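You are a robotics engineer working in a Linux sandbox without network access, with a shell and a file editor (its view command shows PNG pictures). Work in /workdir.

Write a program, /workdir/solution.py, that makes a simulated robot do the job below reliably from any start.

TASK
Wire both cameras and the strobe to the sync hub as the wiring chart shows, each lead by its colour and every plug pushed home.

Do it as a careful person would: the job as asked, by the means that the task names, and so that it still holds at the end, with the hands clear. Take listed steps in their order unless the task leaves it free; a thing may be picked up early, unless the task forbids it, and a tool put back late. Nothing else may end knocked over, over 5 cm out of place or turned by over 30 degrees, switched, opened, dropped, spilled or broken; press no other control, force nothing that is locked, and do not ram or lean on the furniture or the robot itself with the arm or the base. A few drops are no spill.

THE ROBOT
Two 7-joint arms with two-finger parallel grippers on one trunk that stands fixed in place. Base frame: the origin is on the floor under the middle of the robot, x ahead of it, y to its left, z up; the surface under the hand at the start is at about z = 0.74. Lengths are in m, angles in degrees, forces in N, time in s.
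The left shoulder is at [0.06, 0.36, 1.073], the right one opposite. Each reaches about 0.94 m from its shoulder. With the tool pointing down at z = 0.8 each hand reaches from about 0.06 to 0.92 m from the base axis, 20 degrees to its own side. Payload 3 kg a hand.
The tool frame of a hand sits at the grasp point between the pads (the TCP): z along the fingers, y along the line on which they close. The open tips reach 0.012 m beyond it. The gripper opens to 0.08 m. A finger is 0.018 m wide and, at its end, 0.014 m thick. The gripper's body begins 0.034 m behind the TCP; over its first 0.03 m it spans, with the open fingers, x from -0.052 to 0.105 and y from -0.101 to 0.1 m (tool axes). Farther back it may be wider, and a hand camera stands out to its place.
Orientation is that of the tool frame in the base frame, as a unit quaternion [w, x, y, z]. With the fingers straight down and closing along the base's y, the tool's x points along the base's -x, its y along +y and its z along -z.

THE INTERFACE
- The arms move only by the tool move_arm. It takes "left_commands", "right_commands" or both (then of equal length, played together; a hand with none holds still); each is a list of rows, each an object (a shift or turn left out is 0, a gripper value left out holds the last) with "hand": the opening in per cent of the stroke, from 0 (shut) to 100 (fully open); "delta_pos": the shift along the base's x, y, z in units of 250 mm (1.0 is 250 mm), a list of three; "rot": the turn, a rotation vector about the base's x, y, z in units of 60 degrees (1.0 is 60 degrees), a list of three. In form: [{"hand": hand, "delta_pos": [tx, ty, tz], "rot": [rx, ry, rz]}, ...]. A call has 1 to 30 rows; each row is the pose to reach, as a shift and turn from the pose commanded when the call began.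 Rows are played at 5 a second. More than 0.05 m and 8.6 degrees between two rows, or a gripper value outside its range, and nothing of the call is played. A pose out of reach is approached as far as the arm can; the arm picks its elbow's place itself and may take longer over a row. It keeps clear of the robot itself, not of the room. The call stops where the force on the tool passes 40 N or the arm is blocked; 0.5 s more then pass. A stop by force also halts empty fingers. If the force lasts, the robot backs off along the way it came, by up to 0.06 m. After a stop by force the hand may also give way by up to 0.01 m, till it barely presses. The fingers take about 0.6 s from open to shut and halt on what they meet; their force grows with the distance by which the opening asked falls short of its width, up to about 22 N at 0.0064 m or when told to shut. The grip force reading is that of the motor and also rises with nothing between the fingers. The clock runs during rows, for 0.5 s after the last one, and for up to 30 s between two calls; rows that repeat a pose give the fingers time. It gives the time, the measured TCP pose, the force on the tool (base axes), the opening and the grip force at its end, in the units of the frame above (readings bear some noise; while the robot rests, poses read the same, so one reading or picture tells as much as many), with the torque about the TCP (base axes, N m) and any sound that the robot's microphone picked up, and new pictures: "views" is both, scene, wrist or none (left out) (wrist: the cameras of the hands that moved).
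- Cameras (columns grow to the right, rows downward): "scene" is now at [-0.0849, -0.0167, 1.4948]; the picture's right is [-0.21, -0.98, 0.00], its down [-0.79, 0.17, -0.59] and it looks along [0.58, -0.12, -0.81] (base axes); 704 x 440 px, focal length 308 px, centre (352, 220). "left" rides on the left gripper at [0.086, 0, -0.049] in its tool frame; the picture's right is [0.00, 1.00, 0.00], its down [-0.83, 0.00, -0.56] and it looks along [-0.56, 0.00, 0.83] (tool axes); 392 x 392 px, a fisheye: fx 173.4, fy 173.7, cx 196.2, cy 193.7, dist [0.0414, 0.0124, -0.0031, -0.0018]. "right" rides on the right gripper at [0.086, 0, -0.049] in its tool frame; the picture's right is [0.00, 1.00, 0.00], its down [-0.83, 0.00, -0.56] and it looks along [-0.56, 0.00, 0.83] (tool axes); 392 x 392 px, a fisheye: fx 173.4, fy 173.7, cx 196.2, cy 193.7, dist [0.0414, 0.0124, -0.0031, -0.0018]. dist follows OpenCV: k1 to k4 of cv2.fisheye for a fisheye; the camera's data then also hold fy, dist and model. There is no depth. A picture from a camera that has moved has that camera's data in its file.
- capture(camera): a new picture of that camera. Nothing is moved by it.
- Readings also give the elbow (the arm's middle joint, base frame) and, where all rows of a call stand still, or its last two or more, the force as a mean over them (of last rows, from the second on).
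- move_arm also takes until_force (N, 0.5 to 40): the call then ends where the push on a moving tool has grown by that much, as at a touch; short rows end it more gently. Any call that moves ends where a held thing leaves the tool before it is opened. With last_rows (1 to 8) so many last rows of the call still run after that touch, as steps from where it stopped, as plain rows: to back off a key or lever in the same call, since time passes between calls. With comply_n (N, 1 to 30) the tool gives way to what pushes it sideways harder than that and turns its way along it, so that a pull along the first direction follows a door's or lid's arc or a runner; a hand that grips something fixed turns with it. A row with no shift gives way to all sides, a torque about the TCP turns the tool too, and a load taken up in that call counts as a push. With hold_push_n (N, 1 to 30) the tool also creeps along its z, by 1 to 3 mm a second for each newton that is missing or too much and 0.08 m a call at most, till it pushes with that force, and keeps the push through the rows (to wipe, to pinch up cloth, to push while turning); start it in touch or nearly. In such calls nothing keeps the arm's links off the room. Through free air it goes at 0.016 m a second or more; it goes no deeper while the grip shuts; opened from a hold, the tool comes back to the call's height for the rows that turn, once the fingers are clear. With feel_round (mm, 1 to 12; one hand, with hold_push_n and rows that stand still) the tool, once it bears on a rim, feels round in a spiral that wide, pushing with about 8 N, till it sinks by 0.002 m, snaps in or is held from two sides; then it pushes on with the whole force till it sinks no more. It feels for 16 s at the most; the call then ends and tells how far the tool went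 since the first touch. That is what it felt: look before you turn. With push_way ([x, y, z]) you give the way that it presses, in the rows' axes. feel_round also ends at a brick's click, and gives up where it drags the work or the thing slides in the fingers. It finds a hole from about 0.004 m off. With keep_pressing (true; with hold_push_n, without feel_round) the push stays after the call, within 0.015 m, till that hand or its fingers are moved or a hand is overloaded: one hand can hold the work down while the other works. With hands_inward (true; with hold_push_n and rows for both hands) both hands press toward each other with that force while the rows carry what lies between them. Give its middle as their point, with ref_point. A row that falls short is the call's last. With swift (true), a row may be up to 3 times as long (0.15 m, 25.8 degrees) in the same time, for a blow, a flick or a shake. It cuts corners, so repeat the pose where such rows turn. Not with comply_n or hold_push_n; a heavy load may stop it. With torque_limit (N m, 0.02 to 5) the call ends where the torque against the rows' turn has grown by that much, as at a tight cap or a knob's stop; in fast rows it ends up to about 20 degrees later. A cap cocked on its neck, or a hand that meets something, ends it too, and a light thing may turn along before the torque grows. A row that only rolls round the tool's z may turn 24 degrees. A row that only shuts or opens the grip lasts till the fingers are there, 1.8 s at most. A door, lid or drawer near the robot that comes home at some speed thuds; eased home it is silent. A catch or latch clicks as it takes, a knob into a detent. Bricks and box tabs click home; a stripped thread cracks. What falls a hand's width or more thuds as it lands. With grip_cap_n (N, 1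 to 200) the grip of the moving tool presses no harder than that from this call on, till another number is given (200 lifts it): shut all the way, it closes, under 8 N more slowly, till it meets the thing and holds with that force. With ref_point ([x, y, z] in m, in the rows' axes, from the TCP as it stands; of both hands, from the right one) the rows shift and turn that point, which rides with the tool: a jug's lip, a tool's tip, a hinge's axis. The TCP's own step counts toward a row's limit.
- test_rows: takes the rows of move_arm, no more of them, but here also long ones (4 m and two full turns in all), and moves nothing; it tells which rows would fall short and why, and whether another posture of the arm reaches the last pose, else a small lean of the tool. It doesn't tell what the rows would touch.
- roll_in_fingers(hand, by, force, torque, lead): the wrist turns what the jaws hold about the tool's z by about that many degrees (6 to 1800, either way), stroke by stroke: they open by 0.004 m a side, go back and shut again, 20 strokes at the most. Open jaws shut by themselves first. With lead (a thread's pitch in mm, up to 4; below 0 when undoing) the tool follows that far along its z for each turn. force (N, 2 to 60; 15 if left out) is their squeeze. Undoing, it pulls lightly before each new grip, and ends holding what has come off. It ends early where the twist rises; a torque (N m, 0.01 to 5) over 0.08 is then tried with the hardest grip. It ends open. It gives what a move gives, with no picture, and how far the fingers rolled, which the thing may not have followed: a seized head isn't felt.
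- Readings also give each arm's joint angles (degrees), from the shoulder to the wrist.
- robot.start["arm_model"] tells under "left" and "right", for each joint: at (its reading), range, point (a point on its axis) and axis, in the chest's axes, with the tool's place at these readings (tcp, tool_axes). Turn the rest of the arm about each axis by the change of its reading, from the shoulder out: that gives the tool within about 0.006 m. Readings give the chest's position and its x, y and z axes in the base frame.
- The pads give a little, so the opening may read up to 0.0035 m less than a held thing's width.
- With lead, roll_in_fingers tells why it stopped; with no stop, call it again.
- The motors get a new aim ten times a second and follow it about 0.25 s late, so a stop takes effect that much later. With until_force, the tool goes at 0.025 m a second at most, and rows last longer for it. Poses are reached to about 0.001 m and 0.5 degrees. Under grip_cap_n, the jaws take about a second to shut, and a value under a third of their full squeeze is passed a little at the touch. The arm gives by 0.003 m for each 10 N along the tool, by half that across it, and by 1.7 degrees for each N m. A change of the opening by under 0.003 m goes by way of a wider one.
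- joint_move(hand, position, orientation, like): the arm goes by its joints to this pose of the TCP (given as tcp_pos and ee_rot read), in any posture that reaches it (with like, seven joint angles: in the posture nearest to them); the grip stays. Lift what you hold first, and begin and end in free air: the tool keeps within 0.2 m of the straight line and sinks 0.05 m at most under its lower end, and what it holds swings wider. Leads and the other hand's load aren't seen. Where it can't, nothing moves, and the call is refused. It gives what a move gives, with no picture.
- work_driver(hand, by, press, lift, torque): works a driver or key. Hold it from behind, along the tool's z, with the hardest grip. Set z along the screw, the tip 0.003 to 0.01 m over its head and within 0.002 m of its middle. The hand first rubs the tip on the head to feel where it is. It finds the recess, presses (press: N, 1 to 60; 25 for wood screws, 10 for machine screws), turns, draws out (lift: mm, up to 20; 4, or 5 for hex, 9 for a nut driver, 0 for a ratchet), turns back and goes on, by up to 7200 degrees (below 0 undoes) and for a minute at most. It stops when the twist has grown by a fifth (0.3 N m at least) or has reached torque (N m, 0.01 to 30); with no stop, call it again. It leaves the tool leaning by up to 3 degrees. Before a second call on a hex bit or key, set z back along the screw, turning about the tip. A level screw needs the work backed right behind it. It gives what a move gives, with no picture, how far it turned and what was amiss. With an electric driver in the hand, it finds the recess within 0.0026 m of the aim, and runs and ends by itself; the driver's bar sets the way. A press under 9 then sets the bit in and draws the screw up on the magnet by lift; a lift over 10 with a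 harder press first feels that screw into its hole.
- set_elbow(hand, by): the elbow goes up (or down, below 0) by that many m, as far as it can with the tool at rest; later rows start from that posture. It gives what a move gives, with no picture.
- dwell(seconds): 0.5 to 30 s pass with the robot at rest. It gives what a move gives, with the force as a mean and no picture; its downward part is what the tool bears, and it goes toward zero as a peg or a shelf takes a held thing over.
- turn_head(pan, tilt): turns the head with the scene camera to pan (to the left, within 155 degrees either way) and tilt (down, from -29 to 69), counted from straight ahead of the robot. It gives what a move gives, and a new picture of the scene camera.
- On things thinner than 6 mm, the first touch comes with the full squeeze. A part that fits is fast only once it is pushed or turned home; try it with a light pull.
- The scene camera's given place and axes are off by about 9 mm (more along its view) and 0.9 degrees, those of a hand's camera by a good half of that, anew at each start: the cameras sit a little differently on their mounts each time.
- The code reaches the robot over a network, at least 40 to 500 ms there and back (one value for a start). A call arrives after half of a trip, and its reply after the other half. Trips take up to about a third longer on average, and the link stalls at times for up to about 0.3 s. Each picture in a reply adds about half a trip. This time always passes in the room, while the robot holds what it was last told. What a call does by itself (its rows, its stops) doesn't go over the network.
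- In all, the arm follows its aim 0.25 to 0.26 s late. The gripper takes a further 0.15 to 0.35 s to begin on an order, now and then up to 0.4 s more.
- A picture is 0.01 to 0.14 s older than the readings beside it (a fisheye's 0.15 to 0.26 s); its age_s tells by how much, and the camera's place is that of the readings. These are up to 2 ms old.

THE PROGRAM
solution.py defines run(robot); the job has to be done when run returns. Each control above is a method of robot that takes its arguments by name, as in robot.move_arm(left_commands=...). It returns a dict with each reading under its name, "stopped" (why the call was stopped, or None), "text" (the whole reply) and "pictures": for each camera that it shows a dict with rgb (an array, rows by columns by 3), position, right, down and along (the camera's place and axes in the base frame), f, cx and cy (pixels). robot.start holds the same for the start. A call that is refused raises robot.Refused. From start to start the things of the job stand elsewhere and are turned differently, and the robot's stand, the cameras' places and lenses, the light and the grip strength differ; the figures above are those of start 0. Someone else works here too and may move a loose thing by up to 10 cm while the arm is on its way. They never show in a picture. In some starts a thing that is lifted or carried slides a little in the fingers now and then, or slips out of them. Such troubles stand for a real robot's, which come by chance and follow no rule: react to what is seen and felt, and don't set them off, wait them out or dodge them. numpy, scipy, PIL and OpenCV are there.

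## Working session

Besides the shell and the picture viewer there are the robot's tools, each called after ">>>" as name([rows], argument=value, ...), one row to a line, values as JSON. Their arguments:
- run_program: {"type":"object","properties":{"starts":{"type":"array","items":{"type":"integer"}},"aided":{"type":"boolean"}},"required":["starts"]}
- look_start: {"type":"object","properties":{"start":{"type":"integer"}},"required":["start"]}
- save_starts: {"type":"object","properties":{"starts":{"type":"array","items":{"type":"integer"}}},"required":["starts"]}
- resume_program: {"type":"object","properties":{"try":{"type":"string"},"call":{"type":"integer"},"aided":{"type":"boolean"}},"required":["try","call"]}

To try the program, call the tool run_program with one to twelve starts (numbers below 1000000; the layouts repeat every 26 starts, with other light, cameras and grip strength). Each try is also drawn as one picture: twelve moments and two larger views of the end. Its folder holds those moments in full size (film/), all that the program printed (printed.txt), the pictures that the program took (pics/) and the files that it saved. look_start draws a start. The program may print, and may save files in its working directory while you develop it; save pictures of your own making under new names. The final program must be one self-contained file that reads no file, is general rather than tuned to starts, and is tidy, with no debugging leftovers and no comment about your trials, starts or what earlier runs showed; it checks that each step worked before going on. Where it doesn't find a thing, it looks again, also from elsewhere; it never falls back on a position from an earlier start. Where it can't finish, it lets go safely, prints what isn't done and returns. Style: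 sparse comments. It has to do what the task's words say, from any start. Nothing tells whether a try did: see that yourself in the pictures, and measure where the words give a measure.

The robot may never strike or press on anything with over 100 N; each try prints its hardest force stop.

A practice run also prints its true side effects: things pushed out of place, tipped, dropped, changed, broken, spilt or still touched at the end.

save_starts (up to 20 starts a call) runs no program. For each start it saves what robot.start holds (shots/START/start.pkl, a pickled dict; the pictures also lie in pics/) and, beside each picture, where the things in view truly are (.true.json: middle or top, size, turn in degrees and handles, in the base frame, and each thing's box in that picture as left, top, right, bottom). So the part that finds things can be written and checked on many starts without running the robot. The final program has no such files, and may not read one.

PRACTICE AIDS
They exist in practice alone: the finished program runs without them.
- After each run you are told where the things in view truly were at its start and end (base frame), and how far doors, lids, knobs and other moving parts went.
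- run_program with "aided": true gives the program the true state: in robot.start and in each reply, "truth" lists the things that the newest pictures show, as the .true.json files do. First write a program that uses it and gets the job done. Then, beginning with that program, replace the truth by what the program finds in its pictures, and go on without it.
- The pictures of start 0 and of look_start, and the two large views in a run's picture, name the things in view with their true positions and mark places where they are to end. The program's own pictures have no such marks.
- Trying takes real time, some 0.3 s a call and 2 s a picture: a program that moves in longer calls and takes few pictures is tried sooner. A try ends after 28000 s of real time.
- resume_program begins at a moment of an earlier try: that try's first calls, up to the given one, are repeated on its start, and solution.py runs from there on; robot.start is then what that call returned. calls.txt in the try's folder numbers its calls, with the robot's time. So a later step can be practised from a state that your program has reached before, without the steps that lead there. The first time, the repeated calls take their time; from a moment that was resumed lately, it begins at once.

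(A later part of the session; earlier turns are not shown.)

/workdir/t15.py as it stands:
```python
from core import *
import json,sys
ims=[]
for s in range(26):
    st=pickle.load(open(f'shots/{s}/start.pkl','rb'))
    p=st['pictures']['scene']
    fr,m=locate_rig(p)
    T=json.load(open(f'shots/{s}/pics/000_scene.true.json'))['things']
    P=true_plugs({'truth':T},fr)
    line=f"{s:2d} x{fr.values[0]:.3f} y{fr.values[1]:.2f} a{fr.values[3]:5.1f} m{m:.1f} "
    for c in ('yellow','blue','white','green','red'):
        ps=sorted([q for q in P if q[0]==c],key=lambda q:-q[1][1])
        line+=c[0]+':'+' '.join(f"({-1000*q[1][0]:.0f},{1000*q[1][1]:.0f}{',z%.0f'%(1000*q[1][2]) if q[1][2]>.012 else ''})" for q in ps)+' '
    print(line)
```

```bash
cd /workdir && cat src/g_job.py
```

```text
# The job

class Job:
    def __init__(self, robot):
        self.robot = robot
        self.arms = [Arm(robot, side) for side in SIDES]
        self.sockets = None
        self.tapes = None
        self.layout = None
        self.felt = {}
        self.pressed = set()
        self.attempts = []
        self.setbacks = dict.fromkeys(LEADS, 0)
        self.snag_force = 6

    # Looking

    def survey(self):
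        """Find the rig and the chart with the head camera, then measure the rig with both hands."""
        for arm in self.arms:
            arm.park()
        for pan, tilt in ((0, 50), (12, 44), (-12, 44), (0, 58)):
            picture = self.robot.turn_head(pan=pan, tilt=tilt)["pictures"]["scene"]
            frame, match = locate_rig(picture)
            try:
                if match < 0.35:
                    raise Trouble("the devices are not in view")
                self.sockets = read_chart(picture, frame)
                frame, mounts = calibrate([entry for arm in self.arms for entry in self.scan_faces(arm, frame)], frame)
            except Trouble as trouble:
                print(f"Looking again: {trouble}.")
                continue
            for arm in self.arms:
                arm.frame, arm.mount = frame, mounts[arm.side]
            return
        raise Trouble("the devices or the chart were not found")

    def scan_faces(self, arm, frame):
        arm.frame = frame
        views = [(-0.055, 0.03, 0, 8), (-0.07, 0, 45, 5), (-0.055, -0.12, 0, 8), (-0.07, -0.03, -45, 5),
                 (-0.1, -0.06, -85, 0)]
        arm.jump(hand_pose([-0.11, LOOKOUTS[arm.side], 0.19], 0))
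        pictures = []
        for x, outward, yaw, tilt in views:
            arm.move(hand_pose([x, LOOKOUTS[arm.side] + arm.sign * outward, 0.12], arm.sign * yaw, tilt), hold=2)
            pictures.append((arm.side, arm.look().picture))
        arm.move(shifted(arm.pose, 0.05 * Z))
        arm.park()
        return pictures

    def look_from(self, x, outward=0.0):
        """Both hands' views from above the bench."""
        for arm in sorted(self.arms, key=lambda arm: arm.pose.point[2]):
            arm.jump(hand_pose([x, LOOKOUTS[arm.side] + arm.sign * outward, 0.19], 0, -4))
        views = [arm.look() for arm in self.arms]
        if self.tapes is None:
            self.tapes = Map([Sighting(view) for view in views], height=0).tapes()
        return [Sighting(view, self.tapes) for view in views]

    def take_stock(self):
        sightings = self.look_from(-0.125)
        layout = Layout(self.sockets, self.arms[0].frame, sightings)
        if not layout.find_plugs(sightings, [Map(sightings)], self.felt):
            sightings = self.look_from(-0.04, -0.02)
            maps = [Map(sightings, high=(DEVICE_DEPTH, 0.39), height=floor + 0.007) for floor in (0, DEVICE_HEIGHT)]
            layout.find_plugs(sightings, maps, self.felt)
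        layout.trace_cables()
        self.layout = layout

    # Choosing

    def tried(self, what, point, radius=0.04):
        return sum(name == what and np.linalg.norm(point - place) < radius for name, place in self.attempts)

    def order(self):
        """The unfinished leads: a started one first, then those on top and with the fewest others in their way."""
        def cost(colour):
            if layout.seated(colour):
                return self.setbacks[colour] - 5
            keep_out = layout.keep_out(colour)
            in_way = sum(layout.intruding_part(other, keep_out) is not None
                         for other in layout.untouched() if other != colour)
            depth = -np.median(np.append(layout.courses[colour][:, 0], -0.3))
            return self.setbacks[colour] + 4 * layout.burden(colour) + in_way + 10 * depth

        layout = self.layout
        return sorted(filter(layout.vacant, LEADS), key=cost)

    def steps(self, colour):
        """What could be done next to get a lead wired, as (action, plug or spot, ...), the most promising first."""
        layout, loops = self.layout, self.layout.keep_out()
        ranked = [(-2, self.move_closer, plug) for plug in layout.loose_plugs() if plug.point[2] > DEVICE_HEIGHT]
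        for other in layout.untouched():
            keep_out = loops if other == colour else layout.keep_out(colour)
            spot = layout.intruding_part(other, keep_out)
            if spot is not None:
                ranked.append((0.3 * layout.burden(other) + 3 * spot[0], self.draw_out, Plug(other, spot, 0), keep_out))
        for plug in layout.loose[colour]:
            if not grasps(plug, layout.filled):
                ranked.append((1 + plug.point[0], self.draw_out, plug, loops))
                continue
            socket = socket_plug(colour, layout.socket_for(plug)).point
            drag = max(0, np.linalg.norm(layout.other_end(plug) - socket) - LEADS[colour].length)
            cost = 4.2 + 25 * layout.crowding(plug) + 5 * drag
            ranked += [(cost, self.plug_in, plug), (cost + 3.5, self.move_closer, plug), (9, self.draw_out, plug, loops)]
        if len(layout.loose[colour]) < len(layout.vacant(colour)) and len(layout.courses[colour]):
            ranked.append((3, self.draw_out, Plug(colour, layout.courses[colour][-1], 0), loops))
        ranked.sort(key=lambda step: step[0] + 3 * self.tried((step[1], step[2].colour), step[2].point, 0.025))
        return [step[1:] for step in ranked]

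    def take_route(self, routes, grip):
        """Of (poses, label) pairs, choose the one that an arm follows best and go to its start."""
        plans = [(*arm.plan(poses), arm, poses, label) for arm in self.arms for poses, label in routes]
        if not plans or min(plan[0] for plan in plans) == np.inf:
            raise Unfeasible
        _, joints, arm, poses, label = min(plans, key=lambda plan: plan[0])
        for other in self.arms:
            if other is not arm:
                other.park()
        arm.jump(poses[0], joints)
        arm.grip = grip
        return arm, poses, label

    # Handling

    def set_down(self, arm, pose, what, slack=0.003):
        """Lower the fingers gently round something."""
        above = at_height(pose, max(pose.point[2] + 0.018, 0.06))
        arm.move(at_height(pose, max(arm.pose.point[2], above.point[2])), above, step=0.03, hold=1)
        heights = [*np.linspace(0.018, 0.006, 5), *np.linspace(0.004, 0, 6)]
        if arm.move(*[shifted(pose, height * Z) for height in heights], step=0.005, until_force=3):
            if arm.pose.point[2] > pose.point[2] + slack:
                raise Trouble(f"something is in the way at {what}")
            arm.move(shifted(arm.pose, 0.0005 * Z))

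    def shut_on(self, arm, colour):
        arm.move(grip=0, hold=2)
        if abs(arm.opening - LEADS[colour].grip) > 0.0012:
            raise Trouble(f"the fingers do not hold the {colour} plug squarely")

    def carry(self, arm, route):
        """Take what the hand holds along a route; if the lead catches, put it back."""
        origin, held = arm.pose, arm.opening
        stopped = arm.move(*route, step=0.02, until_force=self.snag_force)
        if arm.opening < 0.4 * held:
            raise Trouble("the lead slipped out of the fingers")
        if stopped:
            self.snag_force = min(self.snag_force + 2, 12)
            self.lay_down(arm, origin)
            raise Trouble("the lead is caught")

    def lay_down(self, arm, pose):
        height = max(arm.pose.point[2], pose.point[2] + 0.03)
        arm.move(at_height(arm.pose, height), at_height(pose, height), step=0.02, until_force=15)
        descent = [at_height(arm.pose, pose.point[2] + height) for height in (0.006, 0.004, 0.003, 0.002, 0.001)]
        arm.move(*descent, step=0.004, until_force=3)
        self.let_go(arm)

    def let_go(self, arm):
        """Open a little and rise clear of the devices."""
        arm.move(grip=min(max(arm.opening + 0.007, arm.grip, 0.014), STROKE), hold=2)
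        above = at_height(arm.pose, max(arm.pose.point[2] + 0.02, 0.115))
        away = shifted(above, min(-0.09 - above.point[0], 0) * X)
        arm.move(above, at_height(away, max(above.point[2], 0.15)), step=0.03)

    def carry_route(self, plug, grasp, goal):
        """Hand poses that lift a plug and bring it over goal, turning it the way that keeps its cable uncurled."""
        natural = 90 if self.layout.socket_for(plug) == max(self.sockets[plug.colour]) else -90
        chord = natural + wrap(bearing(plug.point - self.layout.other_end(plug)) - natural)
        heading = chord + wrap(plug.heading - chord)
        height = max(plug.point[2] + 0.025, 0.066)
        stops = [plug.point * [1, 1, 0] + height * Z, goal.point * [1, 1, 0] + 0.066 * Z]
        if plug.point[2] > DEVICE_HEIGHT:
            stops.insert(1, np.array([-0.11, plug.point[1], height]))
        shares = np.linspace(0, 1, 7)
        points = np.array([np.interp(shares, np.linspace(0, 1, len(stops)), line) for line in np.transpose(stops)]).T
        return [grasp.pose(Plug(plug.colour, point, heading + share * (goal.heading - heading), plug.pitch * (share == 0)))
                for point, share in zip(points, shares)]

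    def fetch(self, plug, goal):
        """Take a plug and bring it over a goal pose. Gives the arm and its grasp."""
        routes = []
        for grasp in grasps(plug, self.layout.filled):
            pose = grasp.pose(plug)
            routes.append(([hover(pose), *close_views(pose), pose, *self.carry_route(plug, grasp, goal),
                            grasp.pose(goal), shifted(grasp.pose(goal), 0.03 * X)], grasp.flipped))
        arm, poses, flipped = self.take_route(routes, LEADS[plug.colour].width + FINGER_PLAY)
        sightings = []
        for pose in poses[1:3]:
            arm.move(pose, hold=2)
            sightings.append(Sighting(arm.look(), self.tapes))
        plug = sight_plug(plug, sightings)
        maps = [Map([sighting], plug.point - 0.05, plug.point + 0.05, plug.point[2] - 0.003) for sighting in sightings]
        for nearby in maps:
            nearby.add_tips(self.layout.loose_plugs(but=plug.colour))
        grasp = self.grip_plug(arm, plug, flipped, maps)
        self.carry(arm, self.carry_route(plug, grasp, goal))
        return arm, grasp

    def grip_plug(self, arm, plug, flipped, maps):
        """Shut the fingers on a plug where they have most room, over a cable that lies beside it. Gives the grasp."""
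        def clutter(pose):
            prints = finger_prints(pose, LEADS[plug.colour].width, FINGER_PLAY)
            return np.array([nearby.read(prints, obstacles(plug.colour)) for nearby in maps])

        def cost(grasp):
            pose = grasp.pose(plug)
            return clutter(pose).mean() + 5 * abs(grasp.offset[0] + 0.004) + 0.1 * self.tried("grip", pose.point, 0.003)

        choices = [grasp for along in (-0.004, -0.01, 0.0) for grasp in grasps(plug, self.layout.filled, along)
                   if grasp.flipped == flipped]
        if not choices:
            raise Trouble(f"there is no room to take the {plug.colour} plug")
        grasp = min(choices, key=cost)
        pose = grasp.pose(plug)
        self.attempts.append(("grip", pose.point))
        if np.percentile(clutter(pose), 93, axis=1).max() > 0.5:
            pose = shifted(pose, 0.0022 * Z)
        self.set_down(arm, pose, f"the {plug.colour} plug")
        self.shut_on(arm, plug.colour)
        return grasp._replace(offset=(arm.pose.point - plug.point) @ plug.axes * [1, 0, 1])

    def plug_in(self, plug):
        y = self.layout.socket_for(plug)
        seated = socket_plug(plug.colour, y)
        before = seated._replace(point=seated.point - (LEADS[plug.colour].tip + 0.012) * X)
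        arm, grasp = self.fetch(plug, before)
        self.felt.setdefault(y, y)
        if not self.push_home(arm, grasp.pose(before), grasp.pose(seated)):
            arm.move(shifted(grasp.pose(before), -0.01 * X), step=0.005, until_force=15)
            self.lay_down(arm, grasp.pose(self.layout.free_place(before, y)))
            raise Trouble(f"the {plug.colour} plug did not go home")
        self.felt[y], self.snag_force = arm.pose.point[1], 6
        self.let_go(arm)
        print(f"A {plug.colour} plug is in its socket.")

    def push_home(self, arm, before, seat):
        """Feel a held plug into its socket and tell whether it has latched."""
        if arm.move(before, step=0.01, until_force=self.snag_force):
            return False
        arm.move(shifted(seat, 0.003 * X), step=0.003, until_force=6)
        snapped = arm.heard_snap
        for width in (4, 7):
            if arm.press(4, feel_round=width) or snapped:
                return True
        if abs(arm.pose.point[0] - seat.point[0]) > 0.004:
            return False
        return arm.move(shifted(arm.pose, -0.003 * X), step=0.0003, until_force=5)

    def press_again(self, plug):
        """Take a plug in its socket and push it fully home, as a tug on its lead may have eased it out."""
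        y = plug.point[1]
        plug = socket_plug(plug.colour, self.felt[y])
        poses = [Grasp(flipped, 8, np.array([-0.009, 0, 0.008])).pose(plug) for flipped in (False, True)]
        routes = [([hover(pose), at_height(pose, 0.13), pose, shifted(pose, 0.01 * X)], pose) for pose in poses]
        arm, _, pose = self.take_route(routes, LEADS[plug.colour].width + FINGER_PLAY + 0.003)
        self.set_down(arm, pose, f"the {plug.colour} plug")
        self.shut_on(arm, plug.colour)
        arm.press(8)
        if arm.pose.point[0] - pose.point[0] < 0.002:
            self.pressed.add(y)
        self.let_go(arm)

    def move_closer(self, plug):
        """Lay a plug down on the open bench nearer to its socket, where another grasp or arm can take it."""
        y = self.layout.socket_for(plug)
        turned = plug._replace(heading=60.0 if y == max(self.sockets[plug.colour]) else -60.0)
        for share in (1, 0.6, 0.3):
            goal = self.layout.free_place(turned, plug.point[1] + share * (y - plug.point[1]))
            try:
                arm, grasp = self.fetch(plug, goal)
            except Unfeasible:
                continue
            self.lay_down(arm, grasp.pose(goal))
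            return
        raise Unfeasible

    def pinches(self, spot):
        """Ways to get a cable between the fingertips near a spot, however aslant, the best first."""
        layout, found = self.layout, []
        holds = sorted(layout.holds(spot.colour, spot.point)[::4], key=lambda hold: hold[1])[:26]
        for (index, way, along), flip in product(holds, (0, 180)):
            choices = []
            for skew, tilt in product(range(-60, 61, 10), (0, 14)):
                opening = (0.011 + 0.018 * abs(np.sin(np.radians(skew)))) / np.cos(np.radians(skew)) + 0.003
                pose = tip_pose(layout.courses[spot.colour][index], along + skew + flip, tilt)
                if clearance(pose, opening, layout.filled) > 0.004:
                    span = np.linspace(-1, 1, 31) * (opening / 2 + 0.016)
                    under = layout.bench.read(patch(pose, np.linspace(-0.012, 0.012, 7), span), obstacles(spot.colour))
                    blocked = layout.bench.read(finger_prints(pose, opening + 0.002), [spot.colour])
                    cost = way + 0.0006 * (abs(skew) + tilt) + 2 * under.mean() + 2 * blocked.mean()
                    cost += 0.06 * self.tried("pinch", pose.point, 0.02) + 0.1 * layout.cramped(pose.point)
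                    choices.append(Pinch(cost, pose, opening, skew, index, along))
            found += sorted(choices, key=lambda pinch: pinch.cost)[:1]
        return sorted(found, key=lambda pinch: pinch.cost)

    def draw_out(self, spot, keep_out):
        """Bring a part of a lead onto the open bench, outside a zone, by its cable."""
        pinches = self.pinches(spot)
        if not pinches or pinches[0].cost > 0.2:
            with suppress(Unfeasible):
                return self.rake(spot)
        for _, pose, opening, skew, index, along in pinches[:10]:
            held = self.layout.courses[spot.colour][index]
            for target, spin in self.layout.moves(spot.colour, index, along, keep_out)[:16:5]:
                down = Pose(pose.point + target - held + 0.003 * Z, turn(Z, spin - skew) @ pose.axes)
                way = [shifted(pose, 0.04 * Z), Pose(down.point + 0.04 * Z, pose.axes), shifted(down, 0.04 * Z)]
                if clearance(down, opening, self.layout.filled) < 0.004:
                    continue
                try:
                    arm, _, _ = self.take_route([([hover(pose), at_height(pose, 0.16), pose, *way, down], None)], opening)
                except Unfeasible:
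                    continue
                self.attempts.append(("pinch", pose.point))
                self.set_down(arm, pose, f"the {spot.colour} cable", slack=0.006)
                arm.move(grip=0, hold=3)
                if not 0.001 < arm.opening < CABLE + 0.003:
                    raise Trouble(f"the fingers did not catch the {spot.colour} cable")
                self.carry(arm, way)
                return self.lay_down(arm, down)
        raise Unfeasible

    def rake(self, spot):
        """Set the shut fingertips behind a cable that runs close to the devices and pull it away from them."""
        layout, found = self.layout, []
        for (index, way, _), behind in product(layout.holds(spot.colour, spot.point), (0.009, 0.011, 0.013, 0.015, 0.018)):
            pose = tip_pose(layout.courses[spot.colour][index] + behind * X, 0, 16)
            if pose.point[0] > -0.1 and clearance(pose, 0, layout.filled) > 0.002:
                cost = way - 30 * behind + layout.bench.read(finger_prints(pose, 0), obstacles(spot.colour)).mean()
                cost -= 20 * min(clearance(shifted(pose, side * Y), 0, layout.filled) for side in (-0.005, 0.005))
                found.append((cost + 0.1 * self.tried("rake", pose.point, 0.02), pose))
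        for _, pose in sorted(found, key=lambda entry: entry[0])[:10]:
            pull = (-0.13 - pose.point[0]) * X
            try:
                arm, _, _ = self.take_route([([hover(pose), at_height(pose, 0.16), pose, shifted(pose, pull)], None)], 0)
            except Unfeasible:
                continue
            self.attempts.append(("rake", pose.point))
            self.set_down(arm, pose, f"the {spot.colour} cable", slack=0.006)
            arm.move(shifted(at_height(arm.pose, arm.pose.point[2] + 0.0005), pull), step=0.01, until_force=self.snag_force)
            arm.move(shifted(arm.pose, 0.004 * X + 0.004 * Z))
            return self.let_go(arm)
        raise Unfeasible

    # The whole

    def attempt(self, action, plug, *details):
        """Carry out an action, recovering from a setback. False if it cannot even be planned."""
        try:
            action(plug, *details)
        except Unfeasible:
            return False
        except Trouble as trouble:
            print(f"Setback: {trouble}.")
            self.setbacks[plug.colour] += 1
            self.clear_hands()
        self.attempts.append(((action, plug.colour), plug.point))
        return True

    def clear_hands(self):
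        for arm, _ in product(self.arms, range(3)):
            if arm.pose.point[2] < 0.14:
                with suppress(Trouble):
                    self.let_go(arm)

    def work(self):
        self.survey()
        for _ in range(STEP_LIMIT):
            self.take_stock()
            if len(self.layout.filled & self.pressed) == 10:
                return
            if len(self.layout.filled) == 10:
                for plug in sorted(sum(map(self.layout.seated, LEADS), []), key=lambda plug: plug.point[1]):
                    if plug.point[1] not in self.pressed:
                        self.attempt(self.press_again, plug)
            elif any(self.attempt(*step) for colour in self.order() for step in self.steps(colour)):
                self.pressed.clear()
            else:
                raise Trouble("no way is found to go on")
        raise Trouble("too many setbacks")


def run(robot):
    job = Job(robot)
    try:
        job.work()
    except Trouble as trouble:
        print(f"Giving up: {trouble}.")
    job.clear_hands()
    for arm in job.arms:
        with suppress(Trouble):
            arm.park()
    undone = [colour for colour in LEADS if job.layout is None or job.layout.vacant(colour)]
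    print(f"Not wired: {', '.join(undone)}." if undone else "All five leads are wired.")
```

```bash
cd /workdir && cat dev.sh build.sh lg.sh; cat devhook.py; echo ------; cat t16.py; echo -----; cat t17.py; echo ----; cat t19.py; echo; cat sh.py; ls; ls runs | tail -30
```

```text
#!/bin/bash
./build.sh; cat src/*.py devlib.py devhook.py > solution.py; [ -n "$1" ] && echo "STEP_LIMIT=$1" >> solution.py; python -c "compile(open('solution.py').read(),'s','exec')"
#!/bin/bash
cat src/*.py > core.py; cat devlib.py >> core.py
#!/bin/bash
# lg.sh run : short log
grep -v '^\S* t=\S*      <' runs/$1/log.txt | cut -c1-${2:-210}


# ---- dev hook
import time as _time, traceback as _tb
np.set_printoptions(precision=4,suppress=True,linewidth=170)
_S={'truth':[], 'n':0, 'clock':0,'log':open('log.txt','w'),'dump':[]}
def _log(*a):
    print(f"[{_S['n']} t={_S['clock']:.0f}]",*a,file=_S['log'],flush=True)
class _Proxy:
    def __init__(s,r): s._r=r;s.start=r.start;s.Refused=r.Refused
    def __getattr__(s,name):
        f=getattr(s._r,name)
        def g(**k):
            r=f(**k);_S['n']+=1
            _S['clock']=r.get('clock',_S['clock'])
            if r.get('truth'): _S['truth']=r['truth']
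            if r.get('stopped') and 'as was asked' not in r['stopped'] and 'it sank' not in r['stopped']: _log('   stopped',name,r['stopped'][:150])
            for line in r['text'].split('\n'):
                if any(w in line for w in('heard',)): _log('   text',line[:260])
            return r
        return g
def _lastpic():
    import glob
    return max([f[5:-4] for f in glob.glob('pics/*.png')],default='',key=lambda s:(int(s.split('_')[0]),s))
def _near(col,pt,frame):
    T=[t for t in true_plugs({'truth':_S['truth']},frame) if t[0]==col]
    return min(T,key=lambda t:np.linalg.norm(t[1]-pt)) if T else None
def _fmt(a):
    if isinstance(a,Plug): return f"<{a.colour} {a.point} h{a.heading:.0f} p{a.pitch:.0f} s{a.score:.2f}>"
    if isinstance(a,Arm): return a.side
    if isinstance(a,Grasp): return f"G(f{int(a.flipped)} l{a.lean} {a.offset})"
    if isinstance(a,Pose): return f"P({a.point} yaw{bearing(-a.axes[:,0]):.0f})"
    if isinstance(a,(list,tuple)): return '['+' '.join(map(_fmt,a[:6]))+']'
    if isinstance(a,(Sighting,Map,np.ndarray)): return '.'
    return str(a)[:60]
def _flush():
    if 'im' in _S: label(_S['im'],_S['txt']);cv2.imwrite(f"stock{_S['k']:02d}.jpg",_S['im'][...,::-1])
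_li=Layout.__init__
def _l(self,a,b,S): _S['S']=S;_li(self,a,b,S)
Layout.__init__=_l
def _wrap(name):
    f=getattr(Job,name)
    def g(self,*a,**k):
        t=_time.process_time()
        if name not in('take_stock','shut_on','set_down','carry','push_home','grip_plug'): _log(name,*map(_fmt,a))
        if name=='set_down': cv2.circle(_S['im'],px(a[1].point),5,(0,0,0),2);_S['acts'][-1].append(('down',tuple(a[1])))
        if name=='lay_down': cv2.drawMarker(_S['im'],px(a[1].point),(0,0,0),0,12,2);_S['acts'][-1].append(('lay',tuple(a[1])))
        if name in('draw_out','plug_in','move_closer','rake'):
            _S['txt']+=f' {name[:4]}:{a[0].colour[0]}';cv2.circle(_S['im'],px(a[0].point),8,(255,255,255),1);_S['acts'][-1].append((name,a[0].colour))
            if name=='draw_out': drawzone(_S['im'],a[1])
        try: r=f(self,*a,**k)
        except Unfeasible: _S['txt']+='x';_log('  unfeasible',name,f'{_time.process_time()-t:.1f}s');raise
        except Trouble as e:
            if not getattr(e,'seen',0): _log('  TROUBLE',name,e,*([a[0].side,a[0].opening,_fmt(a[0].pose),'F',a[0].force.round(1),a[0].joints] if a and isinstance(a[0],Arm) else []),*[_fmt(x) for x in a[1:2] if isinstance(x,Pose)],'pic',_lastpic())
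            if not getattr(e,'seen',0): _S['txt']+=' !'+str(e)[:40]
            e.seen=1;raise
        if name=='take_stock':
            _flush();_S['k']=_S.get('k',-1)+1;L=self.layout;_S['im']=drawstock(_S['S'],L);_S['txt']=f"{_S['k']} "
            _S.setdefault('courses',[]).append(L.courses);_S.setdefault('acts',[]).append([])
            pickle.dump((_S['courses'],_S['acts']),open('courses.pkl','wb'))
            _log('STOCK',_S['k'],'home',len(L.filled),f'{_time.process_time()-t:.1f}s','pic',_lastpic())
            for c,ps in L.loose.items():
                for p in ps:
                    n=_near(c,p.point,self.arms[0].frame)
                    _log('    ',_fmt(p),'' if n is None else f'err {1000*(p.point-n[1]).round(4)} {wrap(p.heading-n[2]):.0f}')
                if len(ps)<len(L.vacant(c)): _log('     MISSING',c)
        if name=='set_down' and 'cable' in a[2]: _log('  down',a[0].side,_fmt(a[1]),'open',round(a[0].opening,4),'off',(1000*(a[0].pose.point-a[1].point)).round(1))
        if name=='grip_plug': _log('  gripped',a[0].side,a[0].opening,_fmt(r))
        if name=='push_home': _log('  push',r,'off',(1000*(a[0].pose.point-a[2].point)).round(1),'open',a[0].opening)
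        return r
    g.__name__=name
    setattr(Job,name,g)
for _n in 'take_stock plug_in move_closer draw_out rake grip_plug push_home lay_down press_again shut_on set_down carry'.split():
    if hasattr(Job,_n): _wrap(_n)
_sight=sight_plug
def sight_plug(expected,sightings,*a,**k):
    fr=_S['job'].arms[0].frame
    n=_near(expected.colour,expected.point,fr)
    _S['dump'].append((tuple(expected),[(pack(s.view.picture),s.view.position,s.view.axes) for s in sightings],n,_S['job'].tapes))
    pickle.dump(_S['dump'],open('closes.pkl','wb'))
    p=_sight(expected,sightings,*a,**k)
    if n: _log('  sight',_fmt(p),'err(along,across,up)',(1000*(p.point-n[1])@turn(Z,n[2])).round(1),f'h {wrap(p.heading-n[2]):.1f} p {p.pitch-n[3]:.1f}')
    else: _log('  sight',_fmt(p))
    return p
_press=Arm.press
def _p(self,rows,**k):
    p=self.pose;r=_press(self,rows,**k);_log('   press',k,r,(1000*(self.pose.point-p.point)).round(1));return r
Arm.press=_p
_init=Job.__init__
def _i(self,robot): _init(self,robot);_S['job']=self
Job.__init__=_i
_run=run
def run(robot):
    try: _run(_Proxy(robot))
    except Exception: _log(_tb.format_exc());print(_tb.format_exc()[-600:])
    _flush();j=_S['job'];pickle.dump((j.arms[0].frame.values,[a.mount for a in j.arms],j.tapes),open('cal.pkl','wb'))
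    T=true_plugs(robot.capture(camera='scene'),j.arms[0].frame)
    for t in sorted(T,key=lambda t:-t[1][1]): _log('FINAL',t[0],(1000*t[1]).round(1),round(t[2]),round(t[3]))
    _log('END')
------
from ld import *
import cam,sys,time
class R:
    Refused=Exception
    start=pickle.load(open('shots/16/start.pkl','rb'))
SOCK={'white':LINKS['lamp'],'red':LINKS['data A'],'blue':LINKS['data B'],'yellow':LINKS['sync A'],'green':LINKS['sync B']}
def mkjob(S,f,felt=True):
    j=Job(R);j.sockets=SOCK
    for a in j.arms: a.frame=f
    j.felt={y:y for v in LINKS.values() for y in v} if felt else {}
    L=Layout(SOCK,f,S);L.find_plugs(S,[Map(S)],j.felt);L.trace_cables();j.layout=L
    return j
def job(run,names):
    f,m,t=cal(run);S=[Sighting(view(run,n),t) for n in names];return mkjob(S,f),S
def show(j,S,name):
    L=j.layout;im=drawstock(S,L);t=time.time();o=j.order()
    if not o:
        for c in LEADS: drawzone(im,Layout.keep_out(type('x',(),dict(courses={},sockets=SOCK))(),c))
        return im
    st=j.steps(o[0]);drawzone(im,L.keep_out(o[0]));s=st[0]
    txt=f"{name} {''.join(c[0] for c in o)} "+' '.join(f'{x[0].__name__[:4]}:{x[1].colour[0]}' for x in st[:5])
    cv2.circle(im,px(s[1].point),7,(255,255,255),1)
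    if s[0].__name__=='draw_out':
        P=j.pinches(s[1])
        if P:
            p=P[0];tg,spin=L.moves(s[1].colour,p.index,p.along,s[2])[0]
            cv2.arrowedLine(im,px(L.courses[s[1].colour][p.index]),px(tg),(0,0,0),2);txt+=f' c{p.cost:.2f} sk{p.skew} sp{spin:.0f}'
    label(im,txt);print(txt,round(time.time()-t,1));return im
def sheet(ims):
    if len(ims)%2: ims.append(0*ims[0])
    cam.save('v/a.png',np.vstack([np.hstack(ims[i:i+2]) for i in range(0,len(ims),2)]))
if __name__=='__main__':
    cases=pickle.load(open('cases.pkl','rb'));ims=[]
    for k,S in cases[:8]:
        ims.append(show(mkjob(S,Frame(.63,.03,.74,0),False),S,k[-7:]))
    ims.append(show(*job('016_start23',['398_left','399_right']),'end'))
    ims.append(show(*job('016_start23',['279_left','280_right']),'end'))
    sheet(ims)
-----
from t16 import *
import re,os
def last_looks(run,k):
    line=[l for l in open(f'runs/{run}/log.txt') if f'STOCK {k} ' in l][0];n=int(line.split('pic ')[1].split('_')[0])
    return [f'{n-1:03d}_left',f'{n:03d}_right']
if __name__=='__main__':
  for s,c in ((3,'yellow'),(18,'yellow'),(17,'yellow'),(5,'white'),(7,'blue'),(22,'blue')):
    run=f'019_start{s}';j,S=job(run,last_looks(run,0))
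    def tr(routes,grip):
        p=routes[0][0][2];print('   route',p.point.round(4),round(bearing(-p.axes[:,0])),grip,round(clearance(p,grip,[]),4),[round(a.plan(routes[0][0])[0],1) for a in j.arms]);raise KeyError
    j.take_route=tr
    for p in j.layout.loose[c]:
        P=j.pinches(p);print(s,c,p.point.round(3),[(round(q.cost,2),q.skew) for q in P[:1]])
        try: j.rake(p)
        except KeyError: pass
        except Unfeasible: print('   no rake')
    print('    d range',(-1000*j.layout.courses[c][::15,0]).round())
----
from core import *
import glob
D=[]
for f in sorted(glob.glob('runs/02*/courses.pkl')):
    C,A=pickle.load(open(f,'rb'))
    for k,a in enumerate(A[:-1]):
        names=[x[0] for x in a]
        if names[-3:]==['draw_out','down','lay'] or names[-3:]==['rake','down','lay']:
            col=a[-3][1];p0,p1=Pose(*a[-2][1]),Pose(*a[-1][1]);c0,c1=C[k][col],C[k+1][col]
            if min(len(c0),len(c1))<100 or c0[:,0].max()>-0.012 or c1[:,0].max()>-.012: continue
            i=np.linalg.norm(c0-p0.point,axis=1).argmin();al=bearing(c0[min(i+4,len(c0)-1)]-c0[max(i-4,0)])
            spin=wrap(2*(bearing(p1.axes[:,0])-al))/2
            if np.linalg.norm(c1[0,1]-c0[0,1])>np.linalg.norm(c1[-1,1]-c0[0,1]): c1=c1[::-1]
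            D.append((f[5:-12],k,c0,c1,i,(p1.point-p0.point)*[1,1,0],spin))
print(len(D))
def pred(c,i,shift,spin,near,far,keep=True):
    arc=arc_lengths(c);fo=ramp(np.abs(arc-arc[i]),far,near)[:,None]
    m=c+fo*(c[i]+shift+(c-c[i])@turn(Z,spin).T-c)
    if keep:
        s=np.diff(m,axis=0);s*=(np.diff(arc)/(np.linalg.norm(s,axis=1)+1e-9))[:,None]
        m=np.vstack([np.zeros(3),s.cumsum(0)]);m+=c[i]+shift-m[i]
    return m
def err(*a,**k):
    E=[]
    for n,kk,c0,c1,i,sh,spin in D:
        m=pred(c0,i,sh,spin,*a,**k);E+=[np.linalg.norm(m[e]-c1[e]) for e in (0,-1)]
    return np.array(E)
if __name__=='__main__':
  for keep in (0,1):
    for near in (0.0,.03,.06,.09):
        print(keep,near,[f'{1000*err(near,far,keep).mean():.1f}' for far in (.12,.15,.18,.21,.25,.3)])
  print('still',np.mean([np.linalg.norm(c0[e]-c1[e]) for _,_,c0,c1,*_ in D for e in (0,-1)]))
  def pred(c,i,shift,spin,s0,p,keep=True):
    arc=arc_lengths(c);fo=np.clip(1-.05*(np.abs(arc-arc[i])/s0)**p/(np.linalg.norm(shift)+1e-6),0,1)[:,None]
    m=c+fo*(c[i]+shift+(c-c[i])@turn(Z,spin).T-c)
    s=np.diff(m,axis=0);s*=(np.diff(arc)/(np.linalg.norm(s,axis=1)+1e-9))[:,None]
    m=np.vstack([np.zeros(3),s.cumsum(0)]);m+=c[i]+shift-m[i]
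    return m
  for p in (1,1.5,2,3):
    print(p,[f'{1000*err(s0,p).mean():.1f}/{1000*np.median(err(s0,p)):.1f}' for s0 in (.08,.1,.12,.14,.16,.2)])

import sys,glob,cv2,numpy as np
# sh.py run from to [cols scale]
r=sys.argv[1];fs=sorted(glob.glob(f'runs/{r}/stock*.jpg'))[int(sys.argv[2]):int(sys.argv[3])]
cols=int(sys.argv[4]) if len(sys.argv)>4 else 3;k=float(sys.argv[5]) if len(sys.argv)>5 else .68
ims=[cv2.resize(cv2.imread(f),None,fx=k,fy=k,interpolation=cv2.INTER_AREA) for f in fs]
while len(ims)%cols: ims.append(0*ims[0])
cv2.imwrite(sys.argv[6] if len(sys.argv)>6 else 'v/a.png',np.vstack([np.hstack(ims[i:i+cols]) for i in range(0,len(ims),cols)]))
build.sh
cal0.npz
cal0.py
cam.py
cases.pkl
core.py
crop.py
data.py
dev.sh
devhook.py
devlib.py
exp2.py
exp3.py
exp4.py
explib.py
ikid.py
kin.py
ld.py
lg.sh
mont.py
old_f_job.py.bak
pics
runs
sh.py
shots
solution.py
src
start0
t1.py
t10.py
t11.py
t12.py
t13.py
t14.py
t15.py
t16.py
t17.py
t18.py
t19.py
t2.py
t3.py
t4.py
t5.py
t6.py
t7.py
t8.py
t9.py
v
010_start5
010_start7
011_start21
011_start23
012_start23
013_start21
014_start21
015_start21
016_start16
016_start21
016_start23
016_start6
017_start16
018_start6
019_start12
019_start17
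019_start18
019_start22
019_start24
019_start3
019_start5
019_start7
020_start12
020_start17
020_start18
020_start22
020_start24
020_start3
020_start5
020_start7
```

```bash
cd /workdir && cat devlib.py; python t15.py 2>/dev/null | head -80; nproc
```

```text
import pickle
PIN_=dict(red=.012,blue=.012,yellow=.013,green=.013,white=.009)
def true_plugs(reply,frame):
    o=[]
    for t in reply.get('truth',[]):
        if t['name'].endswith(' plug'):
            col=t['name'].split()[0]
            a=np.radians(t['yaw']+90);e=np.radians(t['tilt']-90);d=np.array([np.cos(a)*np.cos(e),np.sin(a)*np.cos(e),np.sin(e)])
            c=frame.point(np.array(t['centre'])+d*(.01-PIN_[col])/2);d=d@frame.axes
            o.append((col,c,bearing(d),t['tilt']-90))
    return o
def pack(p): return {k:(cv2.imencode('.png',v)[1] if k=='rgb' else v) for k,v in p.items()}
def unpack(p): return {k:(cv2.imdecode(v,1) if k=='rgb' else v) for k,v in p.items()}
def rgbmap(S,M):
    d=[np.where(s.view.sees(M.points),np.linalg.norm(M.points-s.view.position,axis=2),9) for s in S]
    ims=[s.view.sample(M.points) for s in S];return np.where((d[0]<d[1])[...,None],*ims)
def px(p): return (int(round((.3595-p[1])*1000)),int(round((.0195-p[0])*1000)))
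def drawstock(S,L):
    im=rgbmap(S,L.bench)[40:360,30:860].clip(0,255).astype(np.uint8)[::-1,::-1].copy()
    for c in L.courses:
        for p in L.courses[c][::8]: cv2.circle(im,px(p),1,(255,0,255),-1)
    for p in L.loose_plugs(): cv2.circle(im,px(p.point),3,(0,0,0),-1)
    return im
def drawzone(im,depth):
    cv2.polylines(im,[np.int32([px((-d,y)) for d,y in zip(depth,SPAN)])],False,(0,255,255),1)
def label(im,t,row=0): cv2.putText(im,t,(5,312-18*row),0,.55,(255,255,255),3);cv2.putText(im,t,(5,312-18*row),0,.55,(0,0,0),1)
 0 x0.546 y-0.07 a  0.0 m0.7 y:(82,248) (158,-86) b:(125,49) (49,-344) w:(175,182) (50,-166) g:(40,12) (164,-372) r:(252,110) (230,-234) 
 1 x0.682 y-0.02 a -0.5 m0.6 y:(108,261) (74,-83) b:(206,169) (69,-209) w:(131,145) (137,-218) g:(173,-20) (117,-422) r:(244,294) (215,-50) 
 2 x0.592 y0.05 a  0.5 m0.5 y:(50,243) (26,-100) b:(69,81) (40,-320) w:(103,165) (153,-206) g:(13,-17) (92,-404) r:(215,127) (232,-217) 
 3 x0.544 y0.11 a  1.5 m0.7 y:(11,262) (30,-83) b:(224,103) (128,-289) w:(107,159) (41,-209) g:(178,47) (194,-358) r:(151,266) (195,-75) 
 4 x0.690 y0.00 a  0.0 m0.7 y:(65,143) (88,-202) b:(164,76) (128,-325) w:(141,52) (197,-307) g:(253,142) (274,-264) r:(232,223) (290,-117) 
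 5 x0.690 y-0.00 a -0.5 m0.6 y:(21,144) (291,-32) b:(102,32) (72,-372) w:(42,248) (26,-127) g:(230,113) (192,-289) r:(159,260) (225,-78) 
 6 x0.542 y0.01 a -0.5 m0.7 y:(93,143) (113,-202) b:(123,-16) (50,-414) w:(234,201) (153,-163) g:(167,12) (188,-392) r:(247,76) (259,-268) 
 7 x0.556 y0.08 a -0.5 m0.7 y:(135,212) (109,-131) b:(55,24) (39,-381) w:(155,124) (115,-242) g:(146,18) (130,-387) r:(221,128) (248,-216) 
 8 x0.594 y0.10 a  0.5 m0.7 y:(57,105) (54,-239) b:(124,128) (133,-277) w:(94,211) (42,-159) g:(214,-15) (133,-411) r:(220,248) (237,-97) 
 9 x0.616 y0.08 a -1.0 m0.7 y:(69,160) (42,-183) b:(76,16) (144,-384) w:(136,145) (106,-228) g:(242,119) (218,-285) r:(208,216) (280,-121) 
10 x0.616 y0.10 a  0.0 m0.7 y:(145,245) (97,-96) b:(200,161) (137,-239) w:(213,130) (251,-233) g:(203,8) (181,-397) r:(203,265) (282,-71) 
11 x0.658 y0.00 a -0.5 m0.6 y:(43,204) (49,-141) b:(125,85) (202,-312) w:(225,210) (140,-153) g:(232,-3) (161,-401) r:(254,65) (255,-280) 
12 x0.540 y-0.05 a  0.0 m0.7 y:(4,89) (176,-204) b:(127,53) (64,-347) w:(80,212) (-9,-141) g:(193,144) (237,-259) r:(252,194) (259,-151) 
13 x0.720 y0.00 a -2.0 m0.6 y:(104,149) (118,-178) b:(160,-4) (95,-404) w:(162,206) (72,-145) g:(184,47) (273,-342) r:(167,282) (284,-42) 
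14 x0.596 y0.04 a  0.5 m0.7 y:(126,246) (77,-96) b:(24,38) (72,-364) w:(218,124) (98,-230) g:(147,44) (170,-361) r:(180,235) (251,-103) 
15 x0.688 y0.11 a  0.0 m0.6 y:(75,218) (150,-118) b:(48,80) (112,-318) w:(173,-41) (60,-339) g:(203,165) (195,-241) r:(173,254) (240,-84) 
16 x0.616 y0.00 a  0.5 m0.7 y:(114,185) (104,-160) b:(146,114) (64,-279) w:(192,93) (211,-281) g:(241,82) (272,-322) r:(198,205) (282,-130) 
17 x0.608 y0.05 a -1.0 m0.8 y:(58,296) (43,-49) b:(122,45) (99,-360) w:(164,223) (200,-150) g:(245,71) (262,-330) r:(259,148) (232,-196) 
18 x0.596 y0.13 a  1.0 m0.7 y:(23,277) (49,-67) b:(158,176) (100,-224) w:(138,107) (156,-267) g:(205,70) (278,-328) r:(215,244) (249,-99) 
19 x0.644 y0.10 a -0.5 m0.7 y:(72,74) (22,-267) b:(94,-11) (18,-409) w:(141,234) (98,-138) g:(233,28) (211,-376) r:(196,253) (140,-87) 
20 x0.706 y0.06 a -1.5 m0.7 y:(86,90) (20,-247) b:(59,-9) (29,-412) w:(109,21) (108,-353) g:(210,69) (164,-334) r:(274,218) (269,-127) 
21 x0.632 y0.16 a  0.5 m0.7 y:(87,200) (47,-142) b:(101,82) (49,-320) w:(139,125) (164,-249) g:(188,224) (187,-176) r:(206,152) (224,-192) 
22 x0.604 y0.11 a  0.0 m0.6 y:(85,225) (19,-110) b:(30,54) (64,-349) w:(39,127) (96,-239) g:(192,81) (185,-321) r:(198,267) (273,-70) 
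23 x0.666 y0.04 a -1.0 m0.6 y:(131,178) (77,-163) b:(155,28) (129,-375) w:(194,108) (190,-267) g:(235,72) (277,-330) r:(265,237) (289,-107) 
24 x0.556 y0.01 a  0.5 m0.7 y:(19,150) (96,-186) b:(107,59) (100,-345) w:(75,223) (33,-148) g:(-15,-102,z94) (125,-438) r:(245,116) (281,-227) 
25 x0.582 y0.02 a  0.5 m0.6 y:(96,138) (88,-207) b:(80,65) (146,-335) w:(171,-0) (80,-360) g:(258,82) (241,-322) r:(171,215) (221,-127) 
2
```

```bash
cd /workdir && python sh.py 020_start3 0 12 3 0.68 v/a.png && python sh.py 020_start7 0 12 3 0.68 v/b.png
```

```text
(no output)
```

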